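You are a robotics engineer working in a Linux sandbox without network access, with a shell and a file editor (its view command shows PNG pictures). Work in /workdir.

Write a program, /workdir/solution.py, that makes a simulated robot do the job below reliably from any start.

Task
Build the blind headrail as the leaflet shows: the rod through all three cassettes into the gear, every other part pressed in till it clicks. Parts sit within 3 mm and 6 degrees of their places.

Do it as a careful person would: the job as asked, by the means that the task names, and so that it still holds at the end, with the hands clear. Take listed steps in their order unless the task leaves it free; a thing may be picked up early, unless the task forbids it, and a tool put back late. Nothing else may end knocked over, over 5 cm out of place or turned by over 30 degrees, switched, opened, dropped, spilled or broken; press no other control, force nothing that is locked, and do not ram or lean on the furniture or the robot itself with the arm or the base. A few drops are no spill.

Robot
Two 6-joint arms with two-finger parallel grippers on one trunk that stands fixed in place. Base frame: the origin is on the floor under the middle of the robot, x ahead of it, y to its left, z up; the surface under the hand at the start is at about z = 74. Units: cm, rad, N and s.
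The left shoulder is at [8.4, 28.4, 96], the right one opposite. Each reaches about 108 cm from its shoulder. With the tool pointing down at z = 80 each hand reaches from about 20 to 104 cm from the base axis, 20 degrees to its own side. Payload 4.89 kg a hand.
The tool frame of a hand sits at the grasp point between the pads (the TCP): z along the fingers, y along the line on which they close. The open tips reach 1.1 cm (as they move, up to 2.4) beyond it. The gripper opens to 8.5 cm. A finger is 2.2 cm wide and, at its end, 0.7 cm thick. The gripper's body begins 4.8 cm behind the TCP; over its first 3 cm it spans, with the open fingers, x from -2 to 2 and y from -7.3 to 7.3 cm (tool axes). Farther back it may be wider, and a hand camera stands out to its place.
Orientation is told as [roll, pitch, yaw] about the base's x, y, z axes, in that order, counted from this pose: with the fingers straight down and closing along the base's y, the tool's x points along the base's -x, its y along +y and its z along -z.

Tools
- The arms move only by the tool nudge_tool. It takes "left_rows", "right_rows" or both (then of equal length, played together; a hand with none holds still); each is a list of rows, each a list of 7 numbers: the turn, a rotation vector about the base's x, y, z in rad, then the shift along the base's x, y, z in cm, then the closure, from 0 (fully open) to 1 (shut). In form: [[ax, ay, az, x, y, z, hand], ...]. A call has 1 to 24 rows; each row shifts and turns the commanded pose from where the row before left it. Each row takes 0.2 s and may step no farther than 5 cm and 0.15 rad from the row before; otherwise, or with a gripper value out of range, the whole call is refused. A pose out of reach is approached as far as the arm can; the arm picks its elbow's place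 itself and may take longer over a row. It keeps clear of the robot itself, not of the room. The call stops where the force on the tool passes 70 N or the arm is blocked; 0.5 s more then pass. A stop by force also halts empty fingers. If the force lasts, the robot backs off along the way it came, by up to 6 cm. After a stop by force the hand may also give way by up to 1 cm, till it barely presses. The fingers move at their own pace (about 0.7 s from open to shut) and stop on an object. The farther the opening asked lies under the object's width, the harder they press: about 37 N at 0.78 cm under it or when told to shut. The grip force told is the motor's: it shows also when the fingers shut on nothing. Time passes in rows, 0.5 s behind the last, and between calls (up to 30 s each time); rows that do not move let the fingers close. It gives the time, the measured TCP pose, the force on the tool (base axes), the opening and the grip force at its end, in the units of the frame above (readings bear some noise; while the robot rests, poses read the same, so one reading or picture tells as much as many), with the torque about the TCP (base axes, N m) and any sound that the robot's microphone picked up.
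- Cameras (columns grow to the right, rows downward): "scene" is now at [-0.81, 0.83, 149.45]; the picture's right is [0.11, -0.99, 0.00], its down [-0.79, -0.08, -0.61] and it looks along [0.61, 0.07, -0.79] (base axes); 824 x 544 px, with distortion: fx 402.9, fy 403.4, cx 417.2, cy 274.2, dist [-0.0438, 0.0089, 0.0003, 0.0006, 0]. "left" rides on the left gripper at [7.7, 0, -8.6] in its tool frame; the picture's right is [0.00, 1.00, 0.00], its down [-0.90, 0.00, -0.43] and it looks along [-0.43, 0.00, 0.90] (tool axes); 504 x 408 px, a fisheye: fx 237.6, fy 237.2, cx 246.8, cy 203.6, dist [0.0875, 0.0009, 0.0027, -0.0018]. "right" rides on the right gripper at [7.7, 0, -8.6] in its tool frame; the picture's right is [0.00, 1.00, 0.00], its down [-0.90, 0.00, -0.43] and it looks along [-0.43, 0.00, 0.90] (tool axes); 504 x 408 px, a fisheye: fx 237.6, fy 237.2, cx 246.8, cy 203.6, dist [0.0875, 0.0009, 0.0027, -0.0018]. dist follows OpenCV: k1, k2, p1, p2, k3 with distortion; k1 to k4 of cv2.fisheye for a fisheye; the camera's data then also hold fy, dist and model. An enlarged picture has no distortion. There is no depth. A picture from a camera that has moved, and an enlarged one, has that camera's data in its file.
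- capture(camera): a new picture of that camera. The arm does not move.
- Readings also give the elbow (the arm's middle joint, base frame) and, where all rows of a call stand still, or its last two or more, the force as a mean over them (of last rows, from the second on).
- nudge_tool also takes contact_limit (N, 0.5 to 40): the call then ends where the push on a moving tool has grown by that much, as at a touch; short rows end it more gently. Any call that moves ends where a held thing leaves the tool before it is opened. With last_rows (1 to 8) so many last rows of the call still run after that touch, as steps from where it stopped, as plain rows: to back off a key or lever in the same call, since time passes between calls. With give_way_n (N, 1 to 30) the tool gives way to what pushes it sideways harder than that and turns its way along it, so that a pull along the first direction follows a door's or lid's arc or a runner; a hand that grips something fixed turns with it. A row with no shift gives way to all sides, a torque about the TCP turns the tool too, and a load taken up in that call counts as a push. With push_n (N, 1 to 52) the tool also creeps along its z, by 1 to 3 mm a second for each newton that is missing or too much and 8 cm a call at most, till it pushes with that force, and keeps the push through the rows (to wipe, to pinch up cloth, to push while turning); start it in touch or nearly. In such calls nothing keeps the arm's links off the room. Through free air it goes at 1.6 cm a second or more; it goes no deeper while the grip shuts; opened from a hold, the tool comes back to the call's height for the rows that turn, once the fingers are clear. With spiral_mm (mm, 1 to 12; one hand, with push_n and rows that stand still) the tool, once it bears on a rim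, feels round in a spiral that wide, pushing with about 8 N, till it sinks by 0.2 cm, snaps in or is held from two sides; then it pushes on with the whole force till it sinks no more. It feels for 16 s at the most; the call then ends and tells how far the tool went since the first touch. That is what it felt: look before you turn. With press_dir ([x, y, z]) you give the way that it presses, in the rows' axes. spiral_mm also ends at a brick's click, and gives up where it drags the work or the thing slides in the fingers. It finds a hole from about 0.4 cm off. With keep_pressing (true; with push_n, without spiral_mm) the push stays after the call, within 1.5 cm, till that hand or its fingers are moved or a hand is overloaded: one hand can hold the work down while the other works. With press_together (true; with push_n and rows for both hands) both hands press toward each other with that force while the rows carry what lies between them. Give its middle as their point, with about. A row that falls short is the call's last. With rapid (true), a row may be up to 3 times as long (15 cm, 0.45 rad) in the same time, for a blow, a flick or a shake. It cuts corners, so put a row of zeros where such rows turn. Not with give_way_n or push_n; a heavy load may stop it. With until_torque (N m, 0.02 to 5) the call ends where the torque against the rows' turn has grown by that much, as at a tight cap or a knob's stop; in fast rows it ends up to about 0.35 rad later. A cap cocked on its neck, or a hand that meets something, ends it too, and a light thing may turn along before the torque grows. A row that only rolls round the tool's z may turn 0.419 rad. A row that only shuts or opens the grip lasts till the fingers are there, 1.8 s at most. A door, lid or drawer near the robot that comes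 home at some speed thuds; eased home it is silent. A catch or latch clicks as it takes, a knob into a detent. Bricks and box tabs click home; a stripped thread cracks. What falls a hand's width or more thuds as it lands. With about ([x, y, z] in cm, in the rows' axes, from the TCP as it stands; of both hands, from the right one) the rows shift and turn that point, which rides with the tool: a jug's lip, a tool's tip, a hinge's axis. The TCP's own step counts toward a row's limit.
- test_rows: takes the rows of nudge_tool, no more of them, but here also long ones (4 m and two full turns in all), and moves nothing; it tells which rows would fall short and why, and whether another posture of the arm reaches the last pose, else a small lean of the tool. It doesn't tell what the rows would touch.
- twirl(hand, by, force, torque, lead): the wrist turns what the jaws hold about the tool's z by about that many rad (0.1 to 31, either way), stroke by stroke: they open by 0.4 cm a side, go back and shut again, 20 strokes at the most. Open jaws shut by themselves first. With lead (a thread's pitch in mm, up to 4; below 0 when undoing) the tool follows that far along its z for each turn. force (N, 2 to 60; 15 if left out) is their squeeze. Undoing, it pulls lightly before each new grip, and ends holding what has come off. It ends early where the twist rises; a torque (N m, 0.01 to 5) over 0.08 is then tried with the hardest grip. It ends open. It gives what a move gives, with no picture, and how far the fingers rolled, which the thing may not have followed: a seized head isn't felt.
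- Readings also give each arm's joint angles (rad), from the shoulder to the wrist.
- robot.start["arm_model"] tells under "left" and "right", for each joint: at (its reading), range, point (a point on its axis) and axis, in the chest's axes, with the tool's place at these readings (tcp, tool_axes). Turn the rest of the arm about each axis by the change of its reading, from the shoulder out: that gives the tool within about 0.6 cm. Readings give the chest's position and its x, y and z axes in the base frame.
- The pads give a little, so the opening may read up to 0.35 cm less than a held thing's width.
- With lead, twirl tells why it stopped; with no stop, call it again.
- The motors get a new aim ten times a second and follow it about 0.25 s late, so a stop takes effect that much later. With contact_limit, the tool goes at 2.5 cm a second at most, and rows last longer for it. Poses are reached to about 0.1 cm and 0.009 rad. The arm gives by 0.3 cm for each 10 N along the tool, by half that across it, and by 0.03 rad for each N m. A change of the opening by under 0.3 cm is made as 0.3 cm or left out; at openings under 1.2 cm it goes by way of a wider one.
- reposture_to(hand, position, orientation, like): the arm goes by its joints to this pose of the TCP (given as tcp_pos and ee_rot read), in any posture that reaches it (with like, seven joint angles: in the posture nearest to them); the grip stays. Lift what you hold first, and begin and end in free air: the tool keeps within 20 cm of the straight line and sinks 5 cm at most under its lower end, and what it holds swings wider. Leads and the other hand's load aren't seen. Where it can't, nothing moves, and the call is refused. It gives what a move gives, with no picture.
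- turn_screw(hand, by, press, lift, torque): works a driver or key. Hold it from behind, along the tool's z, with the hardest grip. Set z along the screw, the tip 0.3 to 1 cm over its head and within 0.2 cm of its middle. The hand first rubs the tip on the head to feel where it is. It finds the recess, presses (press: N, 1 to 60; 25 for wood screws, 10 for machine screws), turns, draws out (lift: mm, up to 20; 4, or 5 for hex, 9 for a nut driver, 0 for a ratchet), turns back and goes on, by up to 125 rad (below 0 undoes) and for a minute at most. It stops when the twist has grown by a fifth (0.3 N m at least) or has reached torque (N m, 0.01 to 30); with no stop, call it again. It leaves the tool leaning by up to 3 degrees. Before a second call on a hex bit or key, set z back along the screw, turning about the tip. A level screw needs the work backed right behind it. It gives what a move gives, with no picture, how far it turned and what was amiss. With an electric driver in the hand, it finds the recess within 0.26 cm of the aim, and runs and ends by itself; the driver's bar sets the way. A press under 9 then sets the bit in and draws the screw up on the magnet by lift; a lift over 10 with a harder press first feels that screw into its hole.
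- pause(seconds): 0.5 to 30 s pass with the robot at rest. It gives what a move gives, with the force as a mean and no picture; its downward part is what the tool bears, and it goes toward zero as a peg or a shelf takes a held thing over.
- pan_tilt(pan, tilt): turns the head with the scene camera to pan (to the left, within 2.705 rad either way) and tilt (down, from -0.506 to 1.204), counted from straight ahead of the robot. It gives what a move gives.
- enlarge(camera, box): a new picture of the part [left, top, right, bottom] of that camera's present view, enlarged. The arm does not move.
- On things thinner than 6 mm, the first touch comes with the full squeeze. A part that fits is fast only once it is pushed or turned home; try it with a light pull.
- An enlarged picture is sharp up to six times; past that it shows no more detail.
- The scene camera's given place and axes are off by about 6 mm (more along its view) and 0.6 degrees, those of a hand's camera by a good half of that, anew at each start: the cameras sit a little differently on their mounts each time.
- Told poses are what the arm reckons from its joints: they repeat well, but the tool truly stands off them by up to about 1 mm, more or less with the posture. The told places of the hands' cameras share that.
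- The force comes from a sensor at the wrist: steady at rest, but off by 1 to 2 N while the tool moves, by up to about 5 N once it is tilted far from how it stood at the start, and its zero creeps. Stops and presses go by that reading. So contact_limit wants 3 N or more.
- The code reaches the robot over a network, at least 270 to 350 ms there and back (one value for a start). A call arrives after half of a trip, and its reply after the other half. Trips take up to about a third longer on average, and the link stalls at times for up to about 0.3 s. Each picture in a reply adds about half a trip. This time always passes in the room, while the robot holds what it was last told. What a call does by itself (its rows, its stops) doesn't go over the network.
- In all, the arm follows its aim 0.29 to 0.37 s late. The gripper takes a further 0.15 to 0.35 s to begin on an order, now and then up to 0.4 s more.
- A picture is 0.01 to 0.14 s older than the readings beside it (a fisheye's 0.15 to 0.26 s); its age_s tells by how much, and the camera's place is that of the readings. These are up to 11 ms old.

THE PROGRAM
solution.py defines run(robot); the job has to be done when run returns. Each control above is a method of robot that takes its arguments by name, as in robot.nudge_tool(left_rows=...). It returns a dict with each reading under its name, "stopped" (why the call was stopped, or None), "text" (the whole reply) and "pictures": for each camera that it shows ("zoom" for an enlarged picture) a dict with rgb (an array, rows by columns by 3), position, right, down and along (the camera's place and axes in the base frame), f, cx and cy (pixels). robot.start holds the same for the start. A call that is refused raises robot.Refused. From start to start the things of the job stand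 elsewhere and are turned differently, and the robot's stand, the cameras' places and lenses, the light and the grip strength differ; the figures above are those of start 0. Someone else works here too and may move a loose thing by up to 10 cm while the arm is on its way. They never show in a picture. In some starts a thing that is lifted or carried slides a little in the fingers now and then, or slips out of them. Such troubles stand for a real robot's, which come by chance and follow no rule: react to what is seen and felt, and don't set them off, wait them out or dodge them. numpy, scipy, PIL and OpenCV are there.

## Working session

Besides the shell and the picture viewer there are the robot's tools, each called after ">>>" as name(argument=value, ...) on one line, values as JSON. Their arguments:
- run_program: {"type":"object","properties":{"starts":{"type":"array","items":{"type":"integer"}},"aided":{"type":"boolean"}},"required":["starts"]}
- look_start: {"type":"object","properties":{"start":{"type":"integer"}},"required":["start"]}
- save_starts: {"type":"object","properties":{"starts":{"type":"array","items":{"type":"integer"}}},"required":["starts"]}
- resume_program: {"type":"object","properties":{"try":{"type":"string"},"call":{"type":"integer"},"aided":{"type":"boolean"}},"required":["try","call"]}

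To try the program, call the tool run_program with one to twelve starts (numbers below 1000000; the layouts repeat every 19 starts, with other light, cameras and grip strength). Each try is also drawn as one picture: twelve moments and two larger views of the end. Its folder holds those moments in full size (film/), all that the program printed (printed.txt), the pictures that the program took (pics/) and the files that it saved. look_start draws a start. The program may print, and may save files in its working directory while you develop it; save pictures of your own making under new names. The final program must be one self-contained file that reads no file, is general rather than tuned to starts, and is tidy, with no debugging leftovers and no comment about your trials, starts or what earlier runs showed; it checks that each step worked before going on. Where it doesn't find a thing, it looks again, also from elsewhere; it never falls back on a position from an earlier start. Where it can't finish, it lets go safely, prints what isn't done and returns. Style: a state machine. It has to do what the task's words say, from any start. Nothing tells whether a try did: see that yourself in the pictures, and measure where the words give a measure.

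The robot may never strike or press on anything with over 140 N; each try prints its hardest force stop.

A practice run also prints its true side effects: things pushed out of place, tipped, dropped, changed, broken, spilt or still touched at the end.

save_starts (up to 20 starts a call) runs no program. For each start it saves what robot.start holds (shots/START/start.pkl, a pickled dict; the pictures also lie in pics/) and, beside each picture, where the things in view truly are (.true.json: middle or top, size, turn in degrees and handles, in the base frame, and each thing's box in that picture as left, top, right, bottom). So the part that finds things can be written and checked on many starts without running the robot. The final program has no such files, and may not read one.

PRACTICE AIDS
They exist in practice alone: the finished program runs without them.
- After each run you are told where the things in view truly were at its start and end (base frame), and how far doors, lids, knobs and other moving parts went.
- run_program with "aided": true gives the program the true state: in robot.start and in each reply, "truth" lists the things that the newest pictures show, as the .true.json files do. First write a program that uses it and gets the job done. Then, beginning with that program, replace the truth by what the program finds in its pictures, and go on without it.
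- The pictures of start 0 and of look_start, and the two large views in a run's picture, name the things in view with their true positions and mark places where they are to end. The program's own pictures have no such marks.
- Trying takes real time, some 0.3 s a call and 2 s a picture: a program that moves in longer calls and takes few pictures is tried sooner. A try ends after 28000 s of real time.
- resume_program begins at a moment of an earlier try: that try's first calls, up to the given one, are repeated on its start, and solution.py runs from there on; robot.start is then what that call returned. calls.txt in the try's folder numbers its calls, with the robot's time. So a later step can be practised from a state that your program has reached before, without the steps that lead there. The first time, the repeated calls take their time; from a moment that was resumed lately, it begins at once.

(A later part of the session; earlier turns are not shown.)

```bash
cd /workdir; cat src/j_job.py
```

```text
# ----------------------------------------------------------------------------------------------
# The job, as a state machine. Each state is a method that returns the next state.
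# ----------------------------------------------------------------------------------------------

State = enum.Enum("State", """FIND_BENCH CALIBRATE SURVEY FOLLOW_LEAD SWEEP CHOOSE
                              INSPECT PICK SET_DOWN INSERT LOWER PRESS REGRIP
                              INSPECT_ROD PICK_ROD HOLD_CHANNEL FEED_ROD PUSH_ROD
                              CHECK RECOVER PUT_BACK GIVE_UP DONE""")

STEPS = ([(GEAR, GEAR_SEAT)] + [(CASSETTE, x) for x in CASSETTE_SEATS] + [(ROD, None), (PLUG, PLUG_SEAT)]
         + [(CLIP, x) for x in CLIP_SEATS])
HEAD_POSES = ((0.0, 0.88), (0.25, 0.8), (-0.25, 0.8))
CALIBRATION_VIEWS = ((0, 0), (90, 15), (150, 0), (0, 25), (-90, 15), (-150, 0))
CAMERA_SPREAD, SCENE_SPREAD = [0.4] * 3 + [0.007] * 3, [0.6] * 3 + [0.01] * 3
HAND_BOX = ((-6.0, -7.5, -24.0), (11.0, 7.5, 2.5))
ROD_TAIL_HOME, ROD_LAST_STRETCH, ROD_OVERHANG, ROD_START, FEED_END = 15.65, 19.5, 20.0, 15.3, 19.5
MAX_PRESS, TEST_PULL, SAFE_FROM_EDGE = 56.0, 1.2, -4.5
MAX_TROUBLES, MAX_STATES = 12, 130


class Job:
    def __init__(self, robot):
        self.head, self.bench = Head(robot), Bench()
        self.arms = [Arm(robot, "left"), Arm(robot, "right")]
        self.steps, self.mounted, self.doubted = list(STEPS), [], []
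        self.calibrated, self.last_survey = False, None
        self.arm = self.holder = self.part = self.grasp = self.top = self.hold = self.taken_at = None
        self.aside = self.in_seat = False
        self.troubles = self.states = 0

    def run(self, state=State.FIND_BENCH):
        while state is not State.DONE:
            self.states += 1
            if state is not State.GIVE_UP and (self.troubles > MAX_TROUBLES or self.states > MAX_STATES):
                state = State.GIVE_UP
            try:
                state = getattr(self, state.name.lower())()
            except (Trouble, self.head.robot.Refused) as trouble:
                print(f"{state.name}: {trouble}")
                self.troubles += 1
                state = State.DONE if state is State.GIVE_UP else State.RECOVER

    # Helpers for all states.

    def finish_step(self):
        self.steps.pop(0)
        self.part, self.troubles, self.states = None, 0, 0
        return State.SURVEY if self.steps else State.CHECK

    def nearest_arms(self, place):
        return sorted(self.arms, key=lambda arm: abs(arm.linkage.base[1] - place[1]))

    def obstacles(self, arm, without=None):
        return self.bench.obstacles(without) + [Obstacle(other.pose, HAND_BOX, 0.5)
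                                                for other in self.arms if other is not arm]

    def park(self, arms):
        for arm in arms:
            if distance(arm.pose, arm.home) > 1 and not arm.travel(arm.home, self.obstacles(arm)):
                arm.go(shifted(arm.aim, 8 * Z))
                if not arm.travel(arm.home, self.obstacles(arm)):
                    raise Trouble(f"the {arm.name} hand finds no way back")

    def bring(self, arm, goal, then=(), without=None):
        """Takes a hand to a pose, the other one out of its way if that is free. False if it can't."""
        if arm.room(goal, self.bench.obstacles(without)) < 0.3:
            return False
        self.park(a for a in self.arms if a not in (arm, self.holder) and not len(a.load))
        return arm.travel(goal, self.obstacles(arm, without), then)

    def peer_at(self, arm, place, yaw, lean, away):
        """Brings a hand's camera to look at a place. False if it can't."""
        goal = arm.vantage(place, yaw, lean, away)
        return arm.room(goal, self.bench.obstacles()) > 1.5 and self.bring(arm, goal)

    def round_rail(self, x, reach, top=WALL_TOP):
        """Points round a stretch of the channel."""
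        return apply(self.bench.channel, corners(((x - reach, -3.0, 0), (x + reach, 3.0, top))))

    def measure_channel(self, view):
        """The channel's pose as a close view shows it."""
        channel = find_rail(view, self.bench.rail, self.bench.channel)
        if channel is None:
            raise Trouble("the channel isn't where it was")
        self.bench.channel = self.bench.level(channel)
        return channel

    def check_grip(self):
        if not self.arm.grips or self.arm.opening > self.grasp.width + 0.3:
            raise Trouble(f"the {self.arm.name} hand doesn't hold what it should")

    def look_at_part(self, arm, T):
        """An enlarged picture of the chosen part, which should be at T."""
        half = self.part.kind.half + 1
        return arm.look(apply(T, corners((-half, half))))

    def measure_hold(self):
        """Looks how the part sits in the hand now."""
        arm, kind = self.arm, self.part.kind
        self.check_grip()
        view = self.look_at_part(arm, arm.pose @ self.hold)
        T = find_held(view, kind.shape, view.tool @ self.hold)
        if support([view], kind.shape, T) < 0.35:
            raise Trouble(f"the {kind.name} doesn't show in the hand")
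        self.hold, self.part.pose = inv(view.tool) @ T, T
        arm.carry(kind.box, self.hold)

    # Getting to know the bench.

    def find_bench(self):
        bench = self.bench
        self.park(self.arms)
        for pan, tilt in HEAD_POSES:
            self.head.turn_to(pan, tilt)
            view = self.head.overview()
            board = find_board(view)
            channel = None if board is None else find_channel(view, CHANNEL, board, 30)
            if channel is not None:
                bench.board, bench.leaflet = board, find_leaflet(view, board)
                bench.channel = bench.level(channel)
                return State.CALIBRATE
        raise Trouble("the board with the channel doesn't show")

    def calibrate(self):
        """Each hand looks at its end of the channel from all round; that also sets the cameras right."""
        bench, found, darkness = self.bench, [], {}
        for arm, end in zip(self.arms, (-1, 1)):
            target, views = apply(bench.channel, (13 * end, 0, 1.5)), []
            for yaw, lean in CALIBRATION_VIEWS:
                if self.peer_at(arm, target, yaw, lean, 23):
                    views.append(arm.look(self.round_rail(13 * end, 9)))
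            if len(views) < 3:
                raise Trouble(f"the {arm.name} hand can't get round the channel")
            arm.correction, (channel,) = adjust(
                views, [(CHANNEL, bench.channel, [2, 2, 0.05, 0.001, 0.001, 0.03])], CAMERA_SPREAD,
                [(0.25, 3.0), (0.15, 0.9), (0.1, 0), (0.06, 0)])
            if min(support([view], CHANNEL, channel) for view in views) < 0.4:
                raise Trouble("the pictures of the channel don't agree")
            bench.channel = bench.level(channel)
            found.append(channel)
            darkness[end] = floor_darkness(views, channel, end)
        if distance(*found) > 0.7:
            raise Trouble("the channel has moved")
        bench.channel = bench.level(pose(unit(found[0][:3, :3] + found[1][:3, :3]), (found[0] + found[1])[:3, 3] / 2))
        if darkness[1] > darkness[-1]:
            bench.channel = turned(bench.channel, Z, 180)

        self.park(self.arms)
        views = self.head.tiles(bench.board)
        self.head.correction, (bench.board, channel) = adjust(
            views, [(BOARD, bench.board, [1.5, 1.5, 0.01, 1e-4, 1e-4, 0.02]),
                    (CHANNEL, bench.channel, [0.05, 0.05, 0.01, 1e-4, 1e-4, 1e-3])], SCENE_SPREAD,
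            [(0.25, 3.5), (0.15, 0.6), (0.12, 0)])
        if support(views, CHANNEL, channel) < 0.35:
            raise Trouble("the channel has moved")
        self.calibrated = True
        return State.SURVEY

    def missing_kinds(self):
        return [kind for kind in KINDS if sum(k is kind for k, _ in self.steps)
                > sum(p.kind is kind for p in self.bench.loose)]

    def add_parts(self, views, any_side=False):
        """Looks for the parts that are unaccounted for. any_side: a clip may have fallen over."""
        bench = self.bench
        found = find_parts(views, bench.board, bench.known(), self.missing_kinds(), any_side)
        for part in sorted(found, key=lambda p: 0.15 * sum(overlap(p, d) for d in self.doubted) - p.score):
            if part.kind in self.missing_kinds() and not any(overlap(part, p) for p in bench.loose):
                bench.loose.append(part)

    def survey(self):
        """With both hands out of the way, brings the knowledge of the bench up to date."""
        bench = self.bench
        self.park(self.arms)
        overview, views = self.head.overview(), self.head.tiles(bench.board)
        if support([overview], LEAFLET, bench.leaflet) < 0.7:
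            bench.leaflet = find_leaflet(overview, bench.board)
        poses = [bench.channel, find_channel(overview, bench.rail, bench.channel, 30)]
        poses = [refine(views, bench.rail, T, ON_BOARD, (0.3, 0.2, 0.12)) for T in poses if T is not None]
        channel = max(poses, key=lambda T: merit(views, bench.rail, T))
        before, threaded = bench.channel, self.in_seat and self.steps[0][0] is ROD
        if distance(channel, before) > 0.4 or turn_between(channel, before) > 1:
            bench.channel = bench.level(channel)
        for view in views:
            view.blinds = bench.blinds()
        if threaded:
            bench.rod = bench.channel @ inv(before) @ bench.rod
        elif (ROD, None) in self.steps:
            bench.rod = find_rod(views, bench.board)
        bench.loose = [part for part in bench.loose if still_there(views, part)]
        if self.in_seat:
            return State.HOLD_CHANNEL if threaded else State.PRESS
        if self.missing_kinds():
            self.add_parts(views)
        if self.last_survey:
            earlier, gone = self.last_survey
            bench.leads = (changes(earlier, views, bench.board, gone, bench.movables())[:4] + bench.leads)[:6]
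        self.last_survey = views, bench.movables()
        return State.CHOOSE

    def follow_lead(self):
        """Looks closely at a place where the scene has changed since a part went missing."""
        bench = self.bench
        for kind in self.missing_kinds():
            part = Part(kind, pose(None, bench.leads[0]), 0.0)
            if self.examine(part, 1.5):
                bench.loose.append(part)
                break
        bench.leads.pop(0)
        return State.CHOOSE

    def sweep(self):
        """Looks along the channel and all over the table with the hands' cameras for what is needed next."""
        bench, kind = self.bench, self.steps[0][0]
        sights = [(apply(bench.channel, x * X), -25, 28) for x in (0, -13, 13)]
        sights += [(apply(bench.board, (x, y, 0)), 0, 36) for x in range(-50, 51, 25) for y in (-6, 16, 38)]
        for place, lean, away in sights:
            arm = self.nearest_arms(place)[0]
            if self.peer_at(arm, place, heading(place * (0, 1, 0) + (60, 0, 0)), lean, away):
                view = arm.look(place + away / 2 * corners(((-1, -1, 0), (1, 1, 0))))
                view.blinds += bench.blinds()
                if kind is ROD:
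                    bench.rod = find_rod([view], bench.board)
                else:
                    self.add_parts([view], lean != 0 or self.troubles > 3)
            if bench.rod is not None if kind is ROD else any(p.kind is kind for p in bench.loose):
                return State.CHOOSE
        raise Trouble(f"the {name_of(kind)} doesn't show anywhere")

    def choose(self):
        """Decides what to take next: a part that is in the way, or else what the step needs."""
        bench = self.bench
        kind, seat = self.steps[0]
        if not self.missing_kinds():
            bench.leads = []
        if bench.leads:
            return State.FOLLOW_LEAD
        zones = [Obstacle(bench.channel, box) for box in OVER_CHANNEL]
        if kind is ROD and bench.rod is not None:
            zones += [Obstacle(bench.channel, ROD_RUN_UP), Obstacle(bench.rod, ((-6, -2.5, -2), (6, 2.5, 4)))]
        parts = [p for p in bench.loose if clearance(placed(p.pose, spheres_in(p.kind.box, 1, 0)), zones) < 0.1]
        parts = parts or [p for p in bench.loose if p.kind is kind]
        if not parts:
            return State.INSPECT_ROD if kind is ROD and bench.rod is not None else State.SWEEP
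        near = apply(bench.channel, (seat or 0) * X)
        self.part = min(parts, key=lambda p: (not p.sure, np.linalg.norm(p.place - near)))
        self.aside = self.part.kind is not kind
        return State.PICK if self.part.sure else State.INSPECT

    # Handling the parts.

    def examine(self, part, doubt=0.0):
        """Looks at a part from several sides till it is clear how it lies. False if it isn't there.

        doubt: how much farther than usual it may be from its place."""
        bench, kind, place = self.bench, part.kind, part.place
        level = part.pose[:3, 2] if abs(part.up @ Z) < 0.5 else part.pose[:3, 0]
        yaws = sorted(((heading(level) + a + 180) % 360 - 180 for a in (45, 135, 225, 315)), key=abs)
        sights = [(yaw, 20, 19) for yaw in yaws] + [(yaw, 0, 22) for yaw in yaws + [0]]
        if kind is PLUG or doubt:
            sights.insert(0 if doubt else 1, (0, -25, 18))
        possible = functools.partial(bench.could_rest, part)
        views, poses, best, fit = [], [], None, 0.0
        for arm, (yaw, lean, away) in itertools.product(self.nearest_arms(place), sights):
            if not any(self.peer_at(arm, place, yaw, lean, away + more) for more in (0, 5)):
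                continue
            views.append(arm.look(place + corners(cube(np.linalg.norm(kind.half) + 0.3 + doubt))))
            views[-1].blinds += bench.blinds()
            for tumbled in (False, True):
                seeds = (tumbled_poses(kind, place, bench.board) if tumbled
                         else resting_poses(kind, kind.ups, place, bench.board))
                poses += find_near(views[-1], kind, seeds, LOOSE, 2.25 + doubt, 20 if tumbled else 6, possible)[:4]
                poses = list(filter(possible, (refine(views, kind.shape, T, LOOSE, (0.3, 0.2, 0.12, 0.08))
                                               for T in poses)))
                best = max(poses, key=lambda T: merit(views, kind.shape, T), default=None)
                fit = 0.0 if best is None else support(views, kind.shape, best)
                if fit > 0.7:
                    break
            if fit > 0.5:
                best, sureness = way_up(views, kind, best)
                place = best[:3, 3]
                if sureness > 20 and len(views) >= (2 if fit > 0.7 else 3) or len(views) == 5:
                    break
            elif len(views) >= (3 if poses else 2):
                break
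        if fit > 0.5:
            part.pose, part.sure = best, True
        return fit > 0.5

    def inspect(self):
        if self.examine(self.part):
            return State.PICK
< truncated lines 293-503 >
...f.troubles += 1
        return State.REGRIP

    def finish_part(self):
        kind, seat = self.part.kind, self.seat()[0]
        self.bench.mount(kind.shape, kind.box, seat[:3, 3])
        self.mounted.append((kind, seat))
        return self.finish_step()

    def regrip(self):
        """Grips a part that hasn't clicked. A tight one is stood upright where it is, any other pulled."""
        arm, part, kind = self.arm, self.part, self.part.kind
        self.grasp = min(mounting_grasps(kind)[:2], key=lambda g: turn_between(part.pose @ g.tool, arm.pose))
        seat = max(kind.twins(self.bench.channel @ self.seat()[0]), key=lambda T: T[:3, 0] @ part.pose[:3, 0])
        arm.set_opening(self.grasp.opening)
        self.take()
        if kind.tight:
            foot = apply(part.pose, -kind.half * Z) - apply(seat, -kind.half * Z)
            arm.go(shifted(seat, foot * Z) @ inv(self.hold), 0.4)
            return State.LOWER
        if not self.lifts_channel():
            arm.go(shifted(arm.aim, (LIFT - TEST_PULL) * Z), 1.0)
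            return State.INSERT
        arm.move(shifted(arm.aim, -TEST_PULL * Z), 0.2, contact_limit=6)
        arm.let_go(arm.opening + 1.2)
        arm.go(shifted(arm.aim, 5.5 * Z), 1.0)
        return self.finish_part() if is_seated(self.measure_seating()) else State.PRESS

    def lifts_channel(self):
        """Pulls the held part up a little, and looks whether the channel comes with it."""
        bench, arm = self.bench, self.arm
        seat, inward = self.seat()
        arm.go(shifted(arm.aim, TEST_PULL * Z), 0.2)
        view = arm.look(self.round_rail(seat[0, 3] + 5.0 * inward, 7.5, 5.5))
        view.blinds.append((view.tool @ self.hold, [self.part.kind.box]))
        poses = [refine([view], bench.rail, shifted(bench.channel, up * Z), [0.3, 0.3, 0.3, 0.01, 0.03, 0.02])
                 for up in np.linspace(0, TEST_PULL, 4)]
        channel = max(poses, key=lambda T: merit([view], bench.rail, T))
        return (channel @ seat - bench.channel @ seat)[2, 3] > 0.5 * TEST_PULL

    # The rod.

    def rod_at(self, channel, tip, height=ROD_HEIGHT, across=0.0):
        """The tool's pose that puts the held rod along the channel, with its tip at this x."""
        return channel @ pose(None, (tip + ROD_HALF_LENGTH, across, height)) @ inv(self.hold)

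    def measure_rod(self, own, channel):
        """Looks how the rod sits in the hand now, with the hand's camera and the scene camera."""
        arm = self.arm
        self.check_grip()
        expected = own.tool @ self.hold
        scene = self.head.look(np.vstack([apply(expected, corners(np.array(ROD_BOX) + [[-2], [2]])),
                                          self.round_rail(12, 6)]))
        scene.blinds = [(a.pose, hand_blind(a.opening) + [((-6, -5, -30), (10, 5, -8))]) for a in self.arms]
        seen = refine([scene], self.bench.rail, channel, [0.3, 0.3, 0.01, 1e-4, 1e-4, 1e-3], (0.3, 0.2, 0.12))
        scene.pose = shifted(scene.pose, channel[:3, 3] - seen[:3, 3])
        scene.blinds.append((channel, self.bench.rail.boxes))
        T = find_held_rod(own, scene, expected)
        if T is None:
            raise Trouble("the rod doesn't show in the hand")
        self.hold = inv(own.tool) @ T
        arm.carry(ROD_BOX, self.hold)

    def inspect_rod(self):
        """Looks at the rod from the side and from above."""
        bench, views = self.bench, []
        place, along = bench.rod[:3, 3], heading(bench.rod[:3, 0])
        arm = self.nearest_arms(apply(bench.channel, 35 * X))[0]
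        for turns, lean in (((90, -90), 12), ((0, 180), -15)):
            yaws = sorted(((along + turn + 180) % 360 - 180 for turn in turns), key=lambda yaw: abs(yaw - 20))
            if not any(self.peer_at(arm, place, yaw, lean, away) for away in (30, 36, 25) for yaw in yaws):
                raise Trouble("the hand can't get a look at the rod")
            views.append(arm.look(apply(bench.rod, corners(((-21, -4, -1.5), (21, 4, 4))))))
            views[-1].blinds += bench.blinds()
        rod = place_rod(views, bench.board)
        if rod is None:
            raise Trouble("no rod shows where it was seen")
        bench.rod = rod
        return State.PICK_ROD

    def pick_rod(self):
        bench = self.bench
        rod = max((bench.rod, bench.rod @ pose(rot(Z, 180))), key=lambda T: T[:3, 0] @ bench.channel[:3, 0])
        arm = self.arm = self.nearest_arms(apply(bench.channel, 35 * X))[0]
        for overhang, gap in itertools.product(ROD_OVERHANG + np.array([0, -1, 1, -2, 2]), (1.0, 0.5)):
            tips = np.array([overhang - ROD_HALF_LENGTH, 0, -0.35])
            tips[2] = max(tips[2], ground(bench.board, apply(rod, tips)) + 0.17 - apply(rod, tips * X)[2])
            grasp = grasp_at(tips, -Z, Y, 2 * ROD_HALF_WIDTH, gap)
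            at = rod @ grasp.tool
            if has_room(arm, at, grasp, bench.obstacles(ROD)) and self.bring(arm, backed_off(at), [at]):
                break
        else:
            raise Trouble("the hand can't get at the rod")
        arm.set_opening(grasp.opening)
        view = arm.look(apply(rod, corners(((tips[0] - 14, -2, 0), (tips[0] + 3, 2, 0)))))
        view.blinds += bench.blinds()
        rod = find_again(view, ROD, rod, 1.2, 2.4, [0.5, 0.5, 0.03, 0.001, 0.001, 0.02])
        rod = shifted(rod, rod[:3, 0] * ((bench.rod[:3, 3] - rod[:3, 3]) @ rod[:3, 0]))
        if support([view], ROD, rod) < 0.4:
            raise Trouble("the rod isn't where it was")
        at = rod @ grasp.tool
        if any(arm.steer(backed_off(at, way), step, 6) for way, step in ((2.5, 0.5), (0, 0.3))):
            if distance(arm.pose, at) > 0.2:
                raise Trouble("the hand met something on its way to the rod")
        self.part, self.grasp, self.hold, self.taken_at = None, grasp, inv(arm.pose) @ rod, at
        self.hold[1, 3] -= apply(self.hold, tips * X)[1]
        arm.grip(grasp.width)
        self.check_grip()
        arm.carry(ROD_BOX, self.hold)
        bench.rod = None
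        arm.go(shifted(arm.aim, LIFT * Z), 1.0)
        if not self.bring(arm, self.rod_at(bench.channel, ROD_START, 7.5)):
            raise Trouble("the hand finds no way to the channel's end")
        return State.HOLD_CHANNEL

    def hold_channel(self):
        """The other hand grips the channel, which is loose, near the gear."""
        bench = self.bench
        arm = next(a for a in self.arms if a is not self.arm)
        for x in (-14.5, -12, -9.5, -16.5, -7.5):
            grasp = grasp_at(np.array([x, 0, 1.8]), -Z, -Y, 2 * CHANNEL_HALF_WIDTH, 0.7)
            at = bench.channel @ grasp.tool
            if has_room(arm, at, grasp, bench.obstacles(CHANNEL)) and self.bring(arm, backed_off(at), [at]):
                break
        else:
            raise Trouble("the hand can't get at the channel")
        arm.set_opening(grasp.opening)
        self.measure_channel(arm.look(self.round_rail(x + 5, 8, 5.0)))
        at = bench.channel @ grasp.tool
        if any(arm.steer(backed_off(at, way), 0.4, 6) for way in (3.5, 0)):
            raise Trouble("the hand met something on its way to the channel")
        self.holder = arm
        arm.grip(grasp.width)
        if abs(arm.opening - grasp.width) > 0.4:
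            raise Trouble("the hand doesn't hold the channel")
        return State.FEED_ROD if len(self.arm.load) else State.PUSH_ROD

    def feed_rod(self):
        """Threads the rod into the cassettes, as far as the fingers can go."""
        arm = self.arm
        arm.go(self.rod_at(self.bench.channel, 1.0, 7.5))
        view = arm.look(self.round_rail(14, 7, 7.5))
        view.blinds.append((view.tool @ self.hold, [np.array(ROD_BOX) + [[-0.1], [0.1]]]))
        channel = self.measure_channel(view)
        view.blinds.pop()
        self.measure_rod(view, channel)
        arm.go(self.rod_at(channel, ROD_START, 7.5))
        if any(arm.steer(self.rod_at(channel, ROD_START, h), 0.5, 5) for h in (4.0, ROD_HEIGHT)):
            raise Trouble("the rod met something on its way down")
        self.measure_rod(arm.look(apply(arm.pose @ self.hold, corners(((-9, -1.5, 0), (4, 1.5, 0))))), channel)
        mouth, rest = CASSETTE_SEATS[-1] + CASSETTE.half[0], arm.force

        def advance(tip, step, limit):
            in_mouth = apply(self.hold, (max(mouth - 1.0 - tip, 0) - ROD_HALF_LENGTH) * X)
            return arm.steer(self.rod_at(channel, tip, ROD_HEIGHT + up, across), step, limit, in_mouth)

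        for up, across in ((0, 0), (0.22, 0), (-0.22, 0), (0, 0.22), (0, -0.22), (0.4, 0), (-0.4, 0)):
            if not any(advance(mouth + ahead, 0.15, 5) for ahead in (1.0, 0.4, -1.5)):
                break
            arm.go(self.rod_at(channel, mouth + 1.0, ROD_HEIGHT + up, across), 0.3)
        else:
            raise Trouble("the rod doesn't find the cassette's hole")
        stops = 0
        while (left := apply(inv(channel), arm.pose[:3, 3])[0] - FEED_END) > 0.2 and stops < 4:
            _, sideways, upward = (arm.force - rest) @ channel[:3, :3]
            across, up = np.clip((across + 0.05 * sideways, up + 0.05 * upward), -0.6, 0.6)
            tip = apply(inv(channel) @ arm.pose @ self.hold, -ROD_HALF_LENGTH * X)[0]
            stops += advance(tip - min(left, 3.0), 0.2, 8)
            self.bench.rod, self.in_seat = arm.pose @ self.hold, True
            self.check_grip()
        arm.let_go(2.0)
        arm.go(shifted(arm.aim, 4 * Z), 0.8)
        return State.PUSH_ROD

    def measure_rail_end(self):
        """Measures the channel anew by its open end, past the rod."""
        bench = self.bench
        view = self.arm.look(self.round_rail(13.5, 6))
        view.blinds.append((bench.rod, [np.add(ROD_BOX, [[-0.15], [0.15]])]))
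        self.measure_channel(view)

    def rod_tail(self):
        """Looks at the rod's free end from above it. Returns where that is along the channel."""
        bench, arm = self.bench, self.arm
        tail = apply(inv(bench.channel) @ bench.rod, ROD_HALF_LENGTH * X)
        arm.set_opening(4.0)
        if not self.bring(arm, bench.channel @ grasp_at(tail + (2.5, 0, 4.0), -Z, Y, 0, 0).tool):
            raise Trouble("the hand finds no way to the rod's end")
        view = arm.look(apply(bench.channel, tail + corners(((-6, -2.5, 0), (4, 2.5, 1)))))
        view.blinds.append((bench.channel, bench.rail.boxes))
        rod = slide_rod(view, bench.rod, 3.0)
        bench.rod = refine([view], ROD, rod, [0.2, 0.2, 0.1, 0.002, 0.004, 0.004], (0.3, 0.15, 0.08), rod)
        if tail[0] < ROD_LAST_STRETCH:
            self.measure_rail_end()
        return apply(inv(bench.channel) @ bench.rod, ROD_HALF_LENGTH * X)[0]

    def push_rod(self):
        """Pushes the rod's free end with the side of the shut fingers, till it is inside the channel."""
        bench, arm = self.bench, self.arm

        def behind(tail, height=0.0):
            tips = np.array([tail + PAD_HALF_WIDTH, 0, ROD_HEIGHT - 0.6 + height])
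            return bench.channel @ grasp_at(tips, -Z, Y, 0, 0).tool

        tail = self.rod_tail()
        for limit in (8, 14, 20):
            arm.set_opening(0)
            if any(arm.steer(behind(tail + 0.8, height), 0.5, 5) for height in (2.5, 0)):
                raise Trouble("the fingers don't get behind the rod")
            for goal in [x for x in (26.0, ROD_LAST_STRETCH, 17.6) if x < tail] + [ROD_TAIL_HOME - 0.03]:
                stopped = arm.steer(behind(goal), 0.3 if goal > 17 else 0.12, limit)
                tail = apply(inv(bench.channel), arm.pose[:3, 3])[0] - PAD_HALF_WIDTH
                bench.rod = bench.channel @ pose(None, (tail - ROD_HALF_LENGTH, 0, ROD_HEIGHT))
                if stopped:
                    break
                if goal == ROD_LAST_STRETCH:
                    self.measure_rail_end()
            arm.go(behind(tail + 0.5), 0.3)
            arm.go(behind(tail + 0.5, 4.0), 0.8)
            tail = self.rod_tail()
            if tail < ROD_TAIL_HOME + 0.2:
                bench.rod, self.in_seat = None, False
                bench.mount(ROD, ROD_BOX, (tail - ROD_HALF_LENGTH, 0, ROD_HEIGHT))
                self.release_channel()
                return self.finish_step()
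        raise Trouble("the rod doesn't go home")

    def release_channel(self):
        if self.holder:
            arm, self.holder = self.holder, None
            arm.let_go(arm.opening + 1.4)
            arm.go(shifted(arm.aim, APPROACH * Z), 1.0)

    # The end, and what to do about trouble.

    def check(self):
        self.park(self.arms)
        view = self.head.look(self.round_rail(0, 20, 5.0))
        channel = refine([view], self.bench.rail, self.bench.channel, ON_BOARD, (0.3, 0.2, 0.12))
        view.blinds = [(channel, CHANNEL.boxes)]
        for kind, seat in self.mounted:
            if support([view], kind.shape, channel @ seat) < 0.25 and not looks_like(view, kind, channel @ seat):
                print(f"Clicked in, but not seen in the last picture: a {kind.name}.")
        print("The headrail is built.")
        return State.DONE

    def recover(self):
        """Gets the hands clear. What one of them still holds goes back to where it was taken."""
        for arm in self.arms:
            if arm is self.holder or distance(arm.pose, arm.home) < 1:
                continue
            arm.follow([arm.aim] * 3)
            if len(arm.load) and arm.grips and not self.in_seat:
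                arm.move(shifted(arm.aim, max(self.bench.board[2, 3] + 13 - arm.aim[2, 3], 0) * Z), 0.8)
            else:
                arm.let_go(arm.opening + 1.2)
                arm.move(backed_off(arm.aim, 4), 0.8)
                arm.move(shifted(arm.aim, 4 * Z))
        self.release_channel()
        if any(len(arm.load) for arm in self.arms):
            return State.PUT_BACK
        return State.SURVEY if self.calibrated else State.FIND_BENCH

    def put_back(self):
        arm = self.arm
        if not any(self.bring(arm, shifted(self.taken_at, up * Z)) for up in (LIFT, 2 * LIFT)):
            print(f"The {arm.name} hand finds no way back, and puts down what it holds where it is.")
        self.lay_down(arm)
        return State.SURVEY

    def lay_down(self, arm):
        """Lowers what a hand holds till something bears it, and lets go."""
        lowest = placed(arm.aim, np.vstack([arm.load, hand_spheres(round(arm.opening, 1))]))[:, 2].min()
        arm.move(shifted(arm.aim, (self.bench.board[2, 3] - 2.5 - lowest) * Z), 0.25, contact_limit=3)
        arm.let_go(arm.opening + 1.2)
        arm.move(backed_off(arm.aim), 1.0)

    def give_up(self):
        print("Not done: " + ", ".join(name_of(kind) for kind, _ in self.steps) + ".")
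        for arm in self.arms:
            if len(arm.load):
                self.lay_down(arm)
        self.release_channel()
        self.park(self.arms)
        return State.DONE


def is_seated(off):
    return distance(off, pose()) < 0.27 and turn_between(off, pose()) < 5


def name_of(kind):
    return "rod" if kind is ROD else kind.name
```

```bash
cd /workdir; sed -n 288,506p src/j_job.py
```

```text
        return fit > 0.5

    def inspect(self):
        if self.examine(self.part):
            return State.PICK
        self.bench.loose.remove(self.part)
        self.doubted.append(self.part)
        raise Trouble(f"no {self.part.kind.name} shows where one was seen")

    def pick(self):
        bench, part, kind = self.bench, self.part, self.part.kind
        options = picks(bench, self.nearest_arms(part.place), part, self.aside)
        tried = list(itertools.islice(options, max(self.troubles - 1, 0)))
        for arm, grasp, top in itertools.chain(options, tried):
            at = part.pose @ grasp.tool
            if self.bring(arm, backed_off(at), [at]):
                break
        else:
            return self.make_room()
        arm.set_opening(grasp.opening)
        view = self.look_at_part(arm, part.pose)
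        view.blinds += bench.blinds()
        T = find_again(view, kind.shape, part.pose, 1.5, 18, [0.5, 0.5, 0.1, 0.03, 0.03, 0.1])
        T = settle(view, kind, T, bench.board)
        if support([view], kind.shape, T) < 0.45 or distance(T, part.pose) > 1.0:
            part.sure = False
            return State.INSPECT
        part.pose, at = T, T @ grasp.tool
        if arm.room(at, bench.obstacles(part), grasp.opening) < 0.03:
            return State.PICK
        self.arm, self.grasp, self.top, self.taken_at = arm, grasp, top, at
        part.sure = False
        self.take()
        bench.loose.remove(part)
        self.lift_off()
        return State.INSERT if top is None else State.SET_DOWN

    def take(self):
        """From its place behind the chosen grasp, the hand closes in on the part and grips it."""
        arm, kind, grasp = self.arm, self.part.kind, self.grasp
        at = self.part.pose @ grasp.tool
        if any(arm.steer(backed_off(at, way), step, 6) for way, step in ((3.5, 0.5), (0, 0.4))):
            if distance(arm.pose, at) > 0.3:
                raise Trouble(f"the hand met something on its way to the {kind.name}")
        self.hold = inv(grasp.tool)
        arm.grip(kind.grip_width if abs(grasp.tool[1, 1]) > 0.5 else grasp.width)
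        self.check_grip()
        arm.carry(kind.box, self.hold)

    def clear_above(self, T):
        """The pose raised no higher than the hand and its load need to be clear."""
        raised = [shifted(T, up * Z) for up in (3.0, 4.5, LIFT)]
        return next((T for T in raised if self.arm.room(T, self.obstacles(self.arm)) > 1.6), raised[-1])

    def lift_off(self):
        """Lifts the held part and, before it is turned, takes it away from the table's edge."""
        arm, board, taken = self.arm, self.bench.board, self.arm.aim
        arm.go(self.clear_above(taken), 1.0)
        inward = SAFE_FROM_EDGE - apply(inv(board), self.part.place)[1]
        goal = self.clear_above(shifted(taken, inward * board[:3, 1]))
        if inward > 1 and arm.room(goal, self.obstacles(arm)) > 1.0:
            arm.travel(goal, self.obstacles(arm))

    def make_room(self):
        """Where the hand can't get at a part, its nearest neighbour is put aside."""
        others = [p for p in self.bench.loose if p is not self.part and distance(p.pose, self.part.pose) < 10]
        self.part.sure = False
        if not others:
            raise Trouble(f"the hand can't get at the {self.part.kind.name}")
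        self.part, self.aside = min(others, key=lambda p: distance(p.pose, self.part.pose)), True
        return State.INSPECT

    def set_down(self):
        """Puts the held part down on a free spot, with the wanted side on top if that can be done."""
        bench, arm, part = self.bench, self.arm, self.part
        grasp = Grasp(inv(self.hold), self.grasp.width, self.grasp.width + 1.4)
        tops = [self.top] * (self.top is not None) + [nearest_axis(-grasp.tool[:3, 2])]
        options = (T for top in tops for T in itertools.islice(placings(bench, arm, part, grasp, top), 12))
        for T in options:
            at = T @ grasp.tool
            if self.bring(arm, self.clear_above(at), [at]):
                break
        else:
            raise Trouble(f"there is no place for the {part.kind.name}")
        arm.go(shifted(at, 2 * Z))
        self.measure_hold()
        at = T @ inv(self.hold)
        if arm.room(at, bench.obstacles(), grasp.opening) < 0.03:
            arm.go(shifted(arm.aim, 3 * Z))
            return State.SET_DOWN
        if not arm.steer(shifted(at, 0.4 * Z), 0.4, 5):
            arm.steer(shifted(at, -0.5 * Z), 0.08, 3)
        part.pose = shifted(T, (arm.pose[:3, 3] - at[:3, 3]) * (1, 1, 0))
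        part.sure = abs(arm.pose[2, 3] - at[2, 3]) < 0.6
        arm.let_go(grasp.opening)
        bench.loose.append(part)
        arm.go(backed_off(arm.aim), 1.0)
        return State.CHOOSE

    def seat(self):
        """The present step's seat in the channel's frame, and the way along x to the free side."""
        kind, x = self.steps[0]
        return pose(None, (x, 0, kind.seat_height)), 1 if x <= 0 else -1

    def measure_seat(self, part_pose):
        """The channel's pose, from a look at the stretch by the seat, past a part at this pose."""
        seat, inward = self.seat()
        view = self.arm.look(self.round_rail(seat[0, 3] + 5.0 * inward, 7.5, 4.5))
        view.blinds.append((part_pose, [np.add(box, [[-0.05], [0.05]]) for box in self.part.kind.shape.solid]))
        return self.measure_channel(view)

    def insert(self):
        """Lowers the held part into its seat, by what one picture shows of both, and lets go."""
        bench, arm, kind = self.bench, self.arm, self.part.kind
        seat, inward = self.seat()
        seat = max(kind.twins(seat), key=lambda T: inward * (T @ inv(self.hold))[0, 0])
        rim = WALL_TOP + kind.half[2] - kind.seat_height
        channel = bench.channel

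        def at(height, along=kind.entry_shift, across=0.0):
            return channel @ shifted(seat, (along, across, height)) @ inv(self.hold)

        def descend(goal, step, limit):
            return arm.steer(goal, step, limit, apply(self.hold, -kind.half * Z))

        if not self.bring(arm, at(rim + 3.3), [at(0)]):
            raise Trouble(f"the hand finds no way to the {kind.name}'s seat")
        self.measure_hold()
        if self.grip_is_poor():
            self.top = Z
            return State.SET_DOWN
        channel = self.measure_seat(self.part.pose)
        arm.clicked = False
        for across in (0, 0, 0.05, -0.05, 0, 0.1, -0.1, 0, 0.16, -0.16):
            descend(at(rim + 0.9), 0.5, 6)
            if across == 0:
                self.measure_hold()
                channel = self.measure_seat(self.part.pose)
            if not any(descend(at(rim + h, across=across), 0.12, 4) for h in (0.55, 0.2, -0.7)):
                break
        else:
            raise Trouble(f"the {kind.name} doesn't go into the channel")
        return State.LOWER

    def lower(self):
        """Takes the held part down to its seat and lets go. A tight one is pushed in while it is held."""
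        arm, kind, channel = self.arm, self.part.kind, self.bench.channel

        def height():
            return (inv(channel) @ arm.pose @ self.hold)[2, 3] - kind.seat_height

        if kind.tight:
            arm.press(arm.pose[2, 3] - height() - 0.35, MAX_PRESS)
        else:
            for _ in range(4):
                if height() > 0.9:
                    arm.move(shifted(arm.aim, (0.7 - height()) * Z), 0.2, contact_limit=6)
            if kind.entry_shift:
                arm.move(shifted(arm.aim, -0.9 * kind.entry_shift * channel[:3, 0] - 0.1 * Z), 0.12, contact_limit=4)
            for _ in range(3):
                arm.move(shifted(arm.aim, -(height() + 0.3) * Z), 0.1, contact_limit=6)
                if height() < 0.4:
                    break
        self.part.pose, self.in_seat = arm.pose @ self.hold, True
        arm.let_go(arm.opening + 1.2)
        arm.go(shifted(arm.aim, 5.5 * Z), 1.0)
        return State.PRESS

    def grip_is_poor(self):
        """Whether the part has slid so that the fingers would meet the channel or hold it askew."""
        kind = self.part.kind
        tips = apply(inv(self.hold), [(x, 0, tip_reach(kind.grip_width)) for x in (-1.1, 1.1)])
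        too_deep = kind is not CLIP and tips[:, 2].min() + kind.seat_height < WALL_TOP - 0.15
        return too_deep or angle(self.hold[:3, 2], -Z) > 20

    def pressing_pose(self):
        kind, (seat, inward) = self.part.kind, self.seat()
        top = apply(seat, (0.8 * kind.grip_shift, 0, kind.half[2]))
        return self.bench.channel @ grasp_at(top, -Z, -inward * Y, kind.press_opening, 0).tool

    def measure_seating(self):
        """Looks at the part in the channel. Returns its pose against its seat."""
        bench, arm, kind = self.bench, self.arm, self.part.kind
        seat = self.seat()[0]
        channel = self.measure_seat(bench.channel @ seat)
        view = self.look_at_part(arm, channel @ seat)
        view.blinds.append((channel, bench.rail.boxes))
        self.part.pose = find_held(view, kind.shape, channel @ seat)
        if support([view], kind.shape, self.part.pose) < 0.35 and not arm.clicked:
            self.in_seat = False
            raise Trouble(f"the {kind.name} doesn't show in its seat")
        return inv(channel @ seat) @ self.part.pose

    def press(self):
        """Presses the part home with the fingertips, till it clicks, and looks whether it sits."""
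        arm, kind = self.arm, self.part.kind
        above = shifted(self.pressing_pose(), 4.5 * Z)
        if distance(arm.pose, above) > 3 and not self.bring(arm, above):
            raise Trouble(f"the hand finds no way to the {kind.name}")
        off = self.measure_seating()
        for _ in range(2):
            askew = turn_between(off, pose()) > kind.max_lean or abs(off[0, 3]) > 0.3 + 0.035 * kind.max_lean
            if arm.clicked or askew or off[2, 3] > 1.9:
                break
            touch = self.pressing_pose()
            arm.set_opening(kind.press_opening)
            arm.steer(shifted(touch, (max(off[2, 3], 0) + 1.2) * Z), 0.5)
            arm.press(touch[2, 3] - 0.4, MAX_PRESS)
            arm.go(shifted(arm.aim, 1.5 * Z), 0.5)
            arm.asked_opening = kind.grip_width + 1.8
            arm.go(shifted(touch, 4.5 * Z))
            off = self.measure_seating()
        self.in_seat = False
        if arm.clicked or kind.tight and is_seated(off):
            return self.finish_part()
        self.troubles += 1
        return State.REGRIP

    def finish_part(self):
```

```bash
cd /workdir; cat src/h_bench.py src/e_hand.py
```

```text
# ----------------------------------------------------------------------------------------------
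# What is known of the bench, and the ways to pick a part up and to put it down.
# ----------------------------------------------------------------------------------------------

APPROACH, LIFT = 6.0, 6.5
CHANNEL_BOXES = [((-CHANNEL_HALF_LENGTH, y0, 0), (CHANNEL_HALF_LENGTH, y1, top))
                 for y0, y1, top in ((-1.8, -1.46, 3.4), (-1.5, 1.5, 0.4), (1.46, 1.8, 3.4))]
OVER_CHANNEL = [((-19, -3.9, 2.6), (19, 3.9, 10)), ((-18, -1.2, 0), (18, 1.2, 3))]
ROD_BOX = ROD.solid[0]
ROD_RUN_UP = ((CHANNEL_HALF_LENGTH, -3.0, -1.0), (53.0, 3.0, 6.0))
WALLS = [((-90, -60, -75), (-70, 100, 120)), ((-90, 61, -75), (90, 80, 120))]


class Bench:
    """Where the board, the leaflet, the channel, the loose rod and the loose parts are.

    leads are places where a missing part may lie."""

    def __init__(self):
        self.board = self.leaflet = self.channel = self.rod = None
        self.loose, self.leads = [], []
        self.rail, self.rail_boxes = CHANNEL, list(CHANNEL_BOXES)

    def mount(self, shape, box, offset):
        self.rail = self.rail.joined(shape, offset)
        self.rail_boxes.append(np.add(box, offset))

    def level(self, T):
        """A pose laid flat on the board."""
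        return pose(rot(Z, heading(T[:3, 0])), [*T[:2, 3], self.board[2, 3]])

    def sheet(self, depth):
        """The pose and the box of the leaflet."""
        width, height = LEAFLET_SIZE
        return (self.leaflet @ pose(rot(Y, LEAFLET_LEAN)),
                ((-0.3, -width / 2, 0), (depth, width / 2, height)))

    def blinds(self):
        return [(self.channel, self.rail_boxes), (self.sheet(0.3)[0], [self.sheet(0.3)[1]])]

    def movables(self):
        """(pose, box) of the loose parts and the loose rod."""
        return [(p.pose, p.kind.box) for p in self.loose] + [(self.rod, ROD_BOX)] * (self.rod is not None)

    def known(self):
        """(pose, box) of all that is known to be on the table."""
        return (self.movables() + [(T, box) for T, boxes in self.blinds() for box in boxes]
                + [(self.board, box) for box in ROD_RESTS])

    def could_rest(self, part, T):
        """Whether the part at this pose would neither float nor be inside something else."""
        points = placed(T, np.vstack([spheres_in(box, 0.8, 0.0) for box in part.kind.shape.solid]))
        others = [Obstacle(*thing) for thing in self.known() if thing[0] is not part.pose]
        return -0.65 < clearance(points, others + self.table()) < 0.8

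    def things(self, without=None):
        """The obstacles on the table and round it."""
        found = [Obstacle(self.board, box, 0.25) for box in ROD_RESTS + WALLS]
        found.append(Obstacle(*self.sheet(9.0), 0.8))
        if without is not CHANNEL:
            found += [Obstacle(self.channel, box, 0.1) for box in self.rail_boxes]
        if self.rod is not None and without is not ROD:
            found.append(Obstacle(self.rod, ROD_BOX, 0.25))
        return found + [Obstacle(p.pose, p.kind.box, 0.1 if p.sure else 0.3)
                        for p in self.loose if p is not without]

    def table(self):
        x, y = BOARD_HALF + 0.3
        return [Obstacle(self.board, ((-66, -21, -75), (66, 61, -BOARD_THICKNESS))),
                Obstacle(self.board, ((-x, -y, -3), (x, y, 0)))]

    def obstacles(self, without=None):
        if self.board is None:
            return [Obstacle(pose(), ((25, -100, 0), (130, 100, TABLE_HEIGHT + 8)))]
        return self.things(without) + self.table() + [Obstacle(pose(None, p), cube(4.5)) for p in self.leads]

    def free_spots(self, near, without=None):
        """Level places with room for a part, the handiest first."""
        spots = apply(self.board, grid((0, 12, 1), (56, 20), 2.0))
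        things = self.things(without) + [Obstacle(self.channel, ROD_RUN_UP)]
        room = np.min([box_distance(spots, o.pose, o.box) - o.margin for o in things], axis=0)
        good = (room > 4.5) & np.array([abs(rim_gap(self.board, s)[0]) > 3.9 for s in spots])
        cost = (np.linalg.norm(spots - near, axis=1) - 6 * np.minimum(room, 8)
                + 0.7 * np.linalg.norm(spots - self.channel[:3, 3], axis=1))
        chosen = []
        for spot in spots[good][cost[good].argsort()]:
            if len(chosen) < 14 and all(np.linalg.norm(spot - other) > 5 for other in chosen):
                chosen.append(spot)
        return chosen


@dataclass(eq=False)
class Grasp:
    """A way to hold a part. tool: the tool's pose in the part's frame."""
    tool: np.ndarray
    width: float
    opening: float


def grasp_at(tips, approach, closing, width, gap):
    R = np.column_stack([np.cross(closing, approach), closing, approach])
    return Grasp(pose(R, tips - approach * tip_reach(width)), width, width + 2 * gap)


def mounting_grasps(kind):
    """From above, by the sides, with the tips above the channel's walls."""
    return [grasp_at(kind.grip_shift * X + (kind.half[2] - share * kind.grip_depth) * Z,
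                     -Z, side * Y, kind.grip_width, gap)
            for gap in (0.9, 0.5, 0.3) for share in (1.0, 0.75)
            for side in ((-1, 1) if kind.two_way else (-1,))]


def moving_grasps(kind, up, to):
    """Grasps on a part whose axis up points upward, that can put it down with the axis to upward."""
    if up @ to > 0.5:
        closings = [np.roll(up, k) for k in (1, 2)]
        ways = [(c, np.cross(c, up), lean) for lean in (0, 20, -20, 38, -38) for c in closings]
        shifts = (0, -1, 1)
    else:
        ways = [(np.cross(up, to), to, lean) for lean in (38, 45, 52, 31, 59)]
        shifts = (0,)
    grasps = []
    cases = itertools.product(shifts, (0.9, 0.5, 0.3), (0.6, 0.3, 0.0, -0.3, -0.6, -1.0, -1.35, -1.8), ways)
    for shift, gap, depth, (closing, toward, lean) in sorted(cases, key=lambda case: case[2] < -1.0):
        approach = -(np.cos(np.radians(lean)) * up + np.sin(np.radians(lean)) * toward)
        tips = depth * approach + shift * (abs(kind.half @ toward) - 0.4) * toward
        overlap = ((kind.half + np.sign(approach) * tips) / np.maximum(np.abs(approach), 1e-3)).min()
        hollow = kind is CLIP and (abs(closing @ Z) > 0.5 or abs(closing @ X) > 0.5 and up @ Z < -0.5)
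        if overlap > 0.7 and not hollow:
            sides = sorted((-1, 1), key=lambda side: -side * np.cross(closing, approach) @ toward)
            grasps += [grasp_at(tips, approach, side * closing, 2 * abs(kind.half @ closing), gap) for side in sides]
    return grasps


def backed_off(T, way=APPROACH):
    return shifted(T, -way * T[:3, 2])


def has_room(arm, T, grasp, obstacles):
    """Whether the hand can come to T and leave it, open along its fingers and shut straight up."""
    checks = [(T, grasp.width, 0.15), (T, grasp.opening, 0.15), (backed_off(T), grasp.opening, 0.8)]
    checks += [(backed_off(T, way), grasp.opening, 0.15) for way in (1.5, 3.5)]
    checks += [(shifted(T, up * Z), grasp.width, 0.15) for up in (1.5, 3.5, LIFT)]
    return all(arm.room(at, obstacles, opening) >= gap for at, opening, gap in checks)


def direct_steps(part):
    """(axis to stand on top, grasps) for what brings a part nearer to its seat; None: mount it."""
    if part.up @ Z > 0.5:
        return [(None, mounting_grasps(part.kind))]
    tops = [Z] if part.up @ Z > -0.5 else [X, -X, Y, -Y] if part.kind in (CLIP, PLUG) else [Y, -Y]
    return [(to, moving_grasps(part.kind, part.up, to)) for to in tops]


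def placings(bench, arm, part, grasp, to):
    """Poses in which the arm can put a part down so that it can go on with it, the handiest first."""
    obstacles = bench.obstacles(part)
    R = standing_on(to)
    for spot in bench.free_spots(part.place, part):
        height = ground(bench.board, spot) + part.kind.drop(R)
        poses = [pose(rot(Z, yaw) @ R, [*spot[:2], height]) for yaw in range(0, 360, 30)]
        for T in sorted(poses, key=lambda T: turn_between(T @ grasp.tool, DOWN)
                        + turn_between(T @ grasp.tool, part.pose @ grasp.tool)):
            if has_room(arm, T @ grasp.tool, grasp, obstacles) and any(
                    has_room(arm, T @ g.tool, g, obstacles)
                    for _, grasps in direct_steps(Part(part.kind, T, 1.0))
                    for g in grasps[:len(grasps) // 3]):
                yield T


def picks(bench, arms, part, aside):
    """(arm, grasp, axis to stand on top) for each way to go on with a part, the best first."""
    obstacles = bench.obstacles(part)
    steps = [] if aside else direct_steps(part)
    for to, grasps in steps + [(part.up, moving_grasps(part.kind, part.up, part.up))]:
        roomy = ((arm, grasp) for grasp, arm in itertools.product(grasps, arms)
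                 if has_room(arm, part.pose @ grasp.tool, grasp, obstacles))
        useful = ((arm, grasp, to) for arm, grasp in itertools.islice(roomy, 16)
                  if to is None or next(placings(bench, arm, part, grasp, to), None) is not None)
        yield from itertools.islice(useful, 6)



# ----------------------------------------------------------------------------------------------
# The hand and the arm: what room they take and which poses they reach.
# ----------------------------------------------------------------------------------------------

DOWN = np.diag([-1.0, 1.0, -1.0])
FULL_OPENING, SQUEEZE = 8.5, 0.85
PAD_HALF_WIDTH, PAD_THICKNESS, PAD_LENGTH = 1.1, 0.66, 3.75


def tip_reach(opening):
    """How far the fingertips stand beyond the TCP."""
    return float(np.sqrt(5.715 ** 2 - (opening / 2 - 0.6) ** 2) - 3.28)


def finger_boxes(opening):
    """Pads, their backings and the links, as boxes in the tool frame."""
    tip, y = tip_reach(opening), opening / 2
    one_side = [((-PAD_HALF_WIDTH, y, tip - PAD_LENGTH), (PAD_HALF_WIDTH, y + PAD_THICKNESS, tip)),
                ((-0.8, y + 0.5, tip - 4.2), (0.8, y + 1.3, tip - 0.65)),
                ((-1.8, y, tip - 6.0), (1.8, y + 3.0, tip - 3.9))]
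    return one_side + [((a[0], -b[1], a[2]), (b[0], -a[1], b[2])) for a, b in one_side]


def hand_blind(opening):
    """Boxes in the tool frame that cover what the hand hides from its own camera."""
    boxes = finger_boxes(opening) + [((-2.1, -7.5, -9.0), (2.1, 7.5, -4.5))]
    return [(np.subtract(low, 0.12), np.add(high, 0.12)) for low, high in boxes]


def spheres_in(box, spacing, radius):
    axes = [np.linspace(a, b, int(np.ceil((b - a) / spacing)) + 1) for a, b in zip(*box)]
    points = np.array(list(itertools.product(*axes)))
    return np.column_stack([points, np.full(len(points), radius)])


@functools.lru_cache(maxsize=None)
def hand_spheres(opening):
    """Spheres (x, y, z, r) in the tool frame that cover the hand, with room to spare."""
    parts = [spheres_in(box, (0.7, 0.8, 1.5)[k % 3], (0.0, 0.05, 0.5)[k % 3])
             for k, box in enumerate(finger_boxes(opening))]
    parts += [spheres_in(((-0.6, -5.9, -7.5), (0.6, 5.9, -6.2)), 1.5, 2.0),
              spheres_in(((0, 0, -14.0), (0, 0, -10.5)), 1.5, 4.8),
              spheres_in(((-4.6, -0.8, -11.4), (-4.6, 0.8, -9.1)), 1.2, 1.9),
              spheres_in(((5.0, 0, -11.5), (6.5, 0, -11.5)), 1.5, 1.8),
              np.array([[8.2, 0, -10.0, 2.9]])]
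    return np.vstack(parts)


def placed(T, spheres):
    return np.column_stack([apply(T, spheres[:, :3]), spheres[:, 3]])


@dataclass
class Obstacle:
    pose: np.ndarray
    box: tuple
    margin: float = 0.0


def clearance(spheres, obstacles, enough=3.0):
    """The least gap between spheres and obstacles, up to enough."""
    middle = spheres[:, :3].mean(0)
    extent = (np.linalg.norm(spheres[:, :3] - middle, axis=1) + spheres[:, 3]).max()
    gap = enough
    for o in obstacles:
        if box_distance(middle, o.pose, o.box) - extent - o.margin < gap:
            gaps = box_distance(spheres[:, :3], o.pose, o.box) - spheres[:, 3]
            gap = min(gap, gaps.min() - o.margin)
    return gap


def tool_rotation(yaw, lean=0.0):
    """Fingers down, turned by yaw; lean (degrees) tips the hand toward its camera's side."""
    return rot(Z, yaw) @ rot(Y, -lean) @ DOWN


def between(A, B, long_way=False, shift=2.0, turn=0.1):
    """Poses from A (left out) to B: the lean and the turn about the vertical change evenly."""
    leans, yaws = [], []
    for T in (A, B):
        lean = aligning(-Z, T[:3, 2])
        leans.append(rotvec(lean))
        yaws.append(heading(-(lean.T @ T[:3, 0])))
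    spin = (yaws[1] - yaws[0] + 180) % 360 - 180
    if long_way:
        spin -= np.copysign(360, spin)
    amount = np.hypot(np.radians(spin), np.linalg.norm(leans[1] - leans[0]))
    n = int(max(np.linalg.norm(B[:3, 3] - A[:3, 3]) / shift, amount / turn)) + 1
    return [pose(cv2.Rodrigues(leans[0] + t * (leans[1] - leans[0]))[0]
                 @ tool_rotation(yaws[0] + t * spin), A[:3, 3] + t * (B[:3, 3] - A[:3, 3]))
            for t in np.arange(1, n + 1) / n]


class Linkage:
    """Closed-form kinematics of an arm in the posture (elbow up) that it starts in."""

    def __init__(self, model, chest):
        point, axis = np.array(model["point"]) + chest, np.array(model["axis"])
        tcp, side = np.array(model["tcp"]) + chest, axis[1]
        self.base = np.array([*point[0, :2], point[1, 2]])
        wrist = point[5] + axis[5] * ((point[6] - point[5]) @ axis[5])
        self.offset = (wrist - self.base) @ side
        self.upper, self.fore = (np.linalg.norm(np.cross(point[j] - point[i], side))
                                 for i, j in ((1, 3), (3, 4)))
        self.link = np.linalg.norm(wrist - point[5])
        self.tool = np.linalg.norm(tcp - wrist)
        self.roll_limit = np.degrees(min(np.abs(model["range"][6]))) - 3

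    def posture(self, T):
        """The wrist's roll (degrees) and spheres round forearm and wrist; None if out of reach."""
        z = T[:3, 2]
        wrist = T[:3, 3] - self.tool * z
        flat = (wrist - self.base)[:2]
        if np.linalg.norm(flat) < 24 or np.linalg.norm((wrist - self.base * (1, -1, 1))[:2]) < 32:
            return None
        pan = heading(flat) - np.degrees(np.arcsin(self.offset / np.linalg.norm(flat)))
        out, side = rot(Z, pan)[:, :2].T
        link = unit(np.cross(z, side))
        knuckle = wrist - self.link * link
        u, v = (knuckle - self.base) @ out, knuckle[2] - self.base[2]
        span = np.hypot(u, v)
        roll = np.degrees(np.arctan2(np.cross(-link, T[:3, 0]) @ z, -link @ T[:3, 0]))
        if (not 23 < span < self.upper + self.fore - 1.5 or abs(z @ side) > 0.93
                or abs(roll) > self.roll_limit or link @ out < 0.3):
            return None
        rise = np.arctan2(v, u) + np.arccos((self.upper ** 2 + span ** 2 - self.fore ** 2)
                                            / (2 * self.upper * span))
        elbow = self.base + self.upper * (np.cos(rise) * out + np.sin(rise) * Z)
        forearm_end = knuckle - self.offset * side
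        inward = np.sign(self.offset) * side
        bones = [(elbow, forearm_end, 9), (forearm_end - 2 * inward, knuckle, 5),
                 (knuckle - 2 * link, wrist, 4), (wrist - 3 * z, wrist + 7 * z, 4)]
        points = np.vstack([np.linspace(a, b, n) for a, b, n in bones])
        return roll, np.column_stack([points, np.full(len(points), 5.8)])
```

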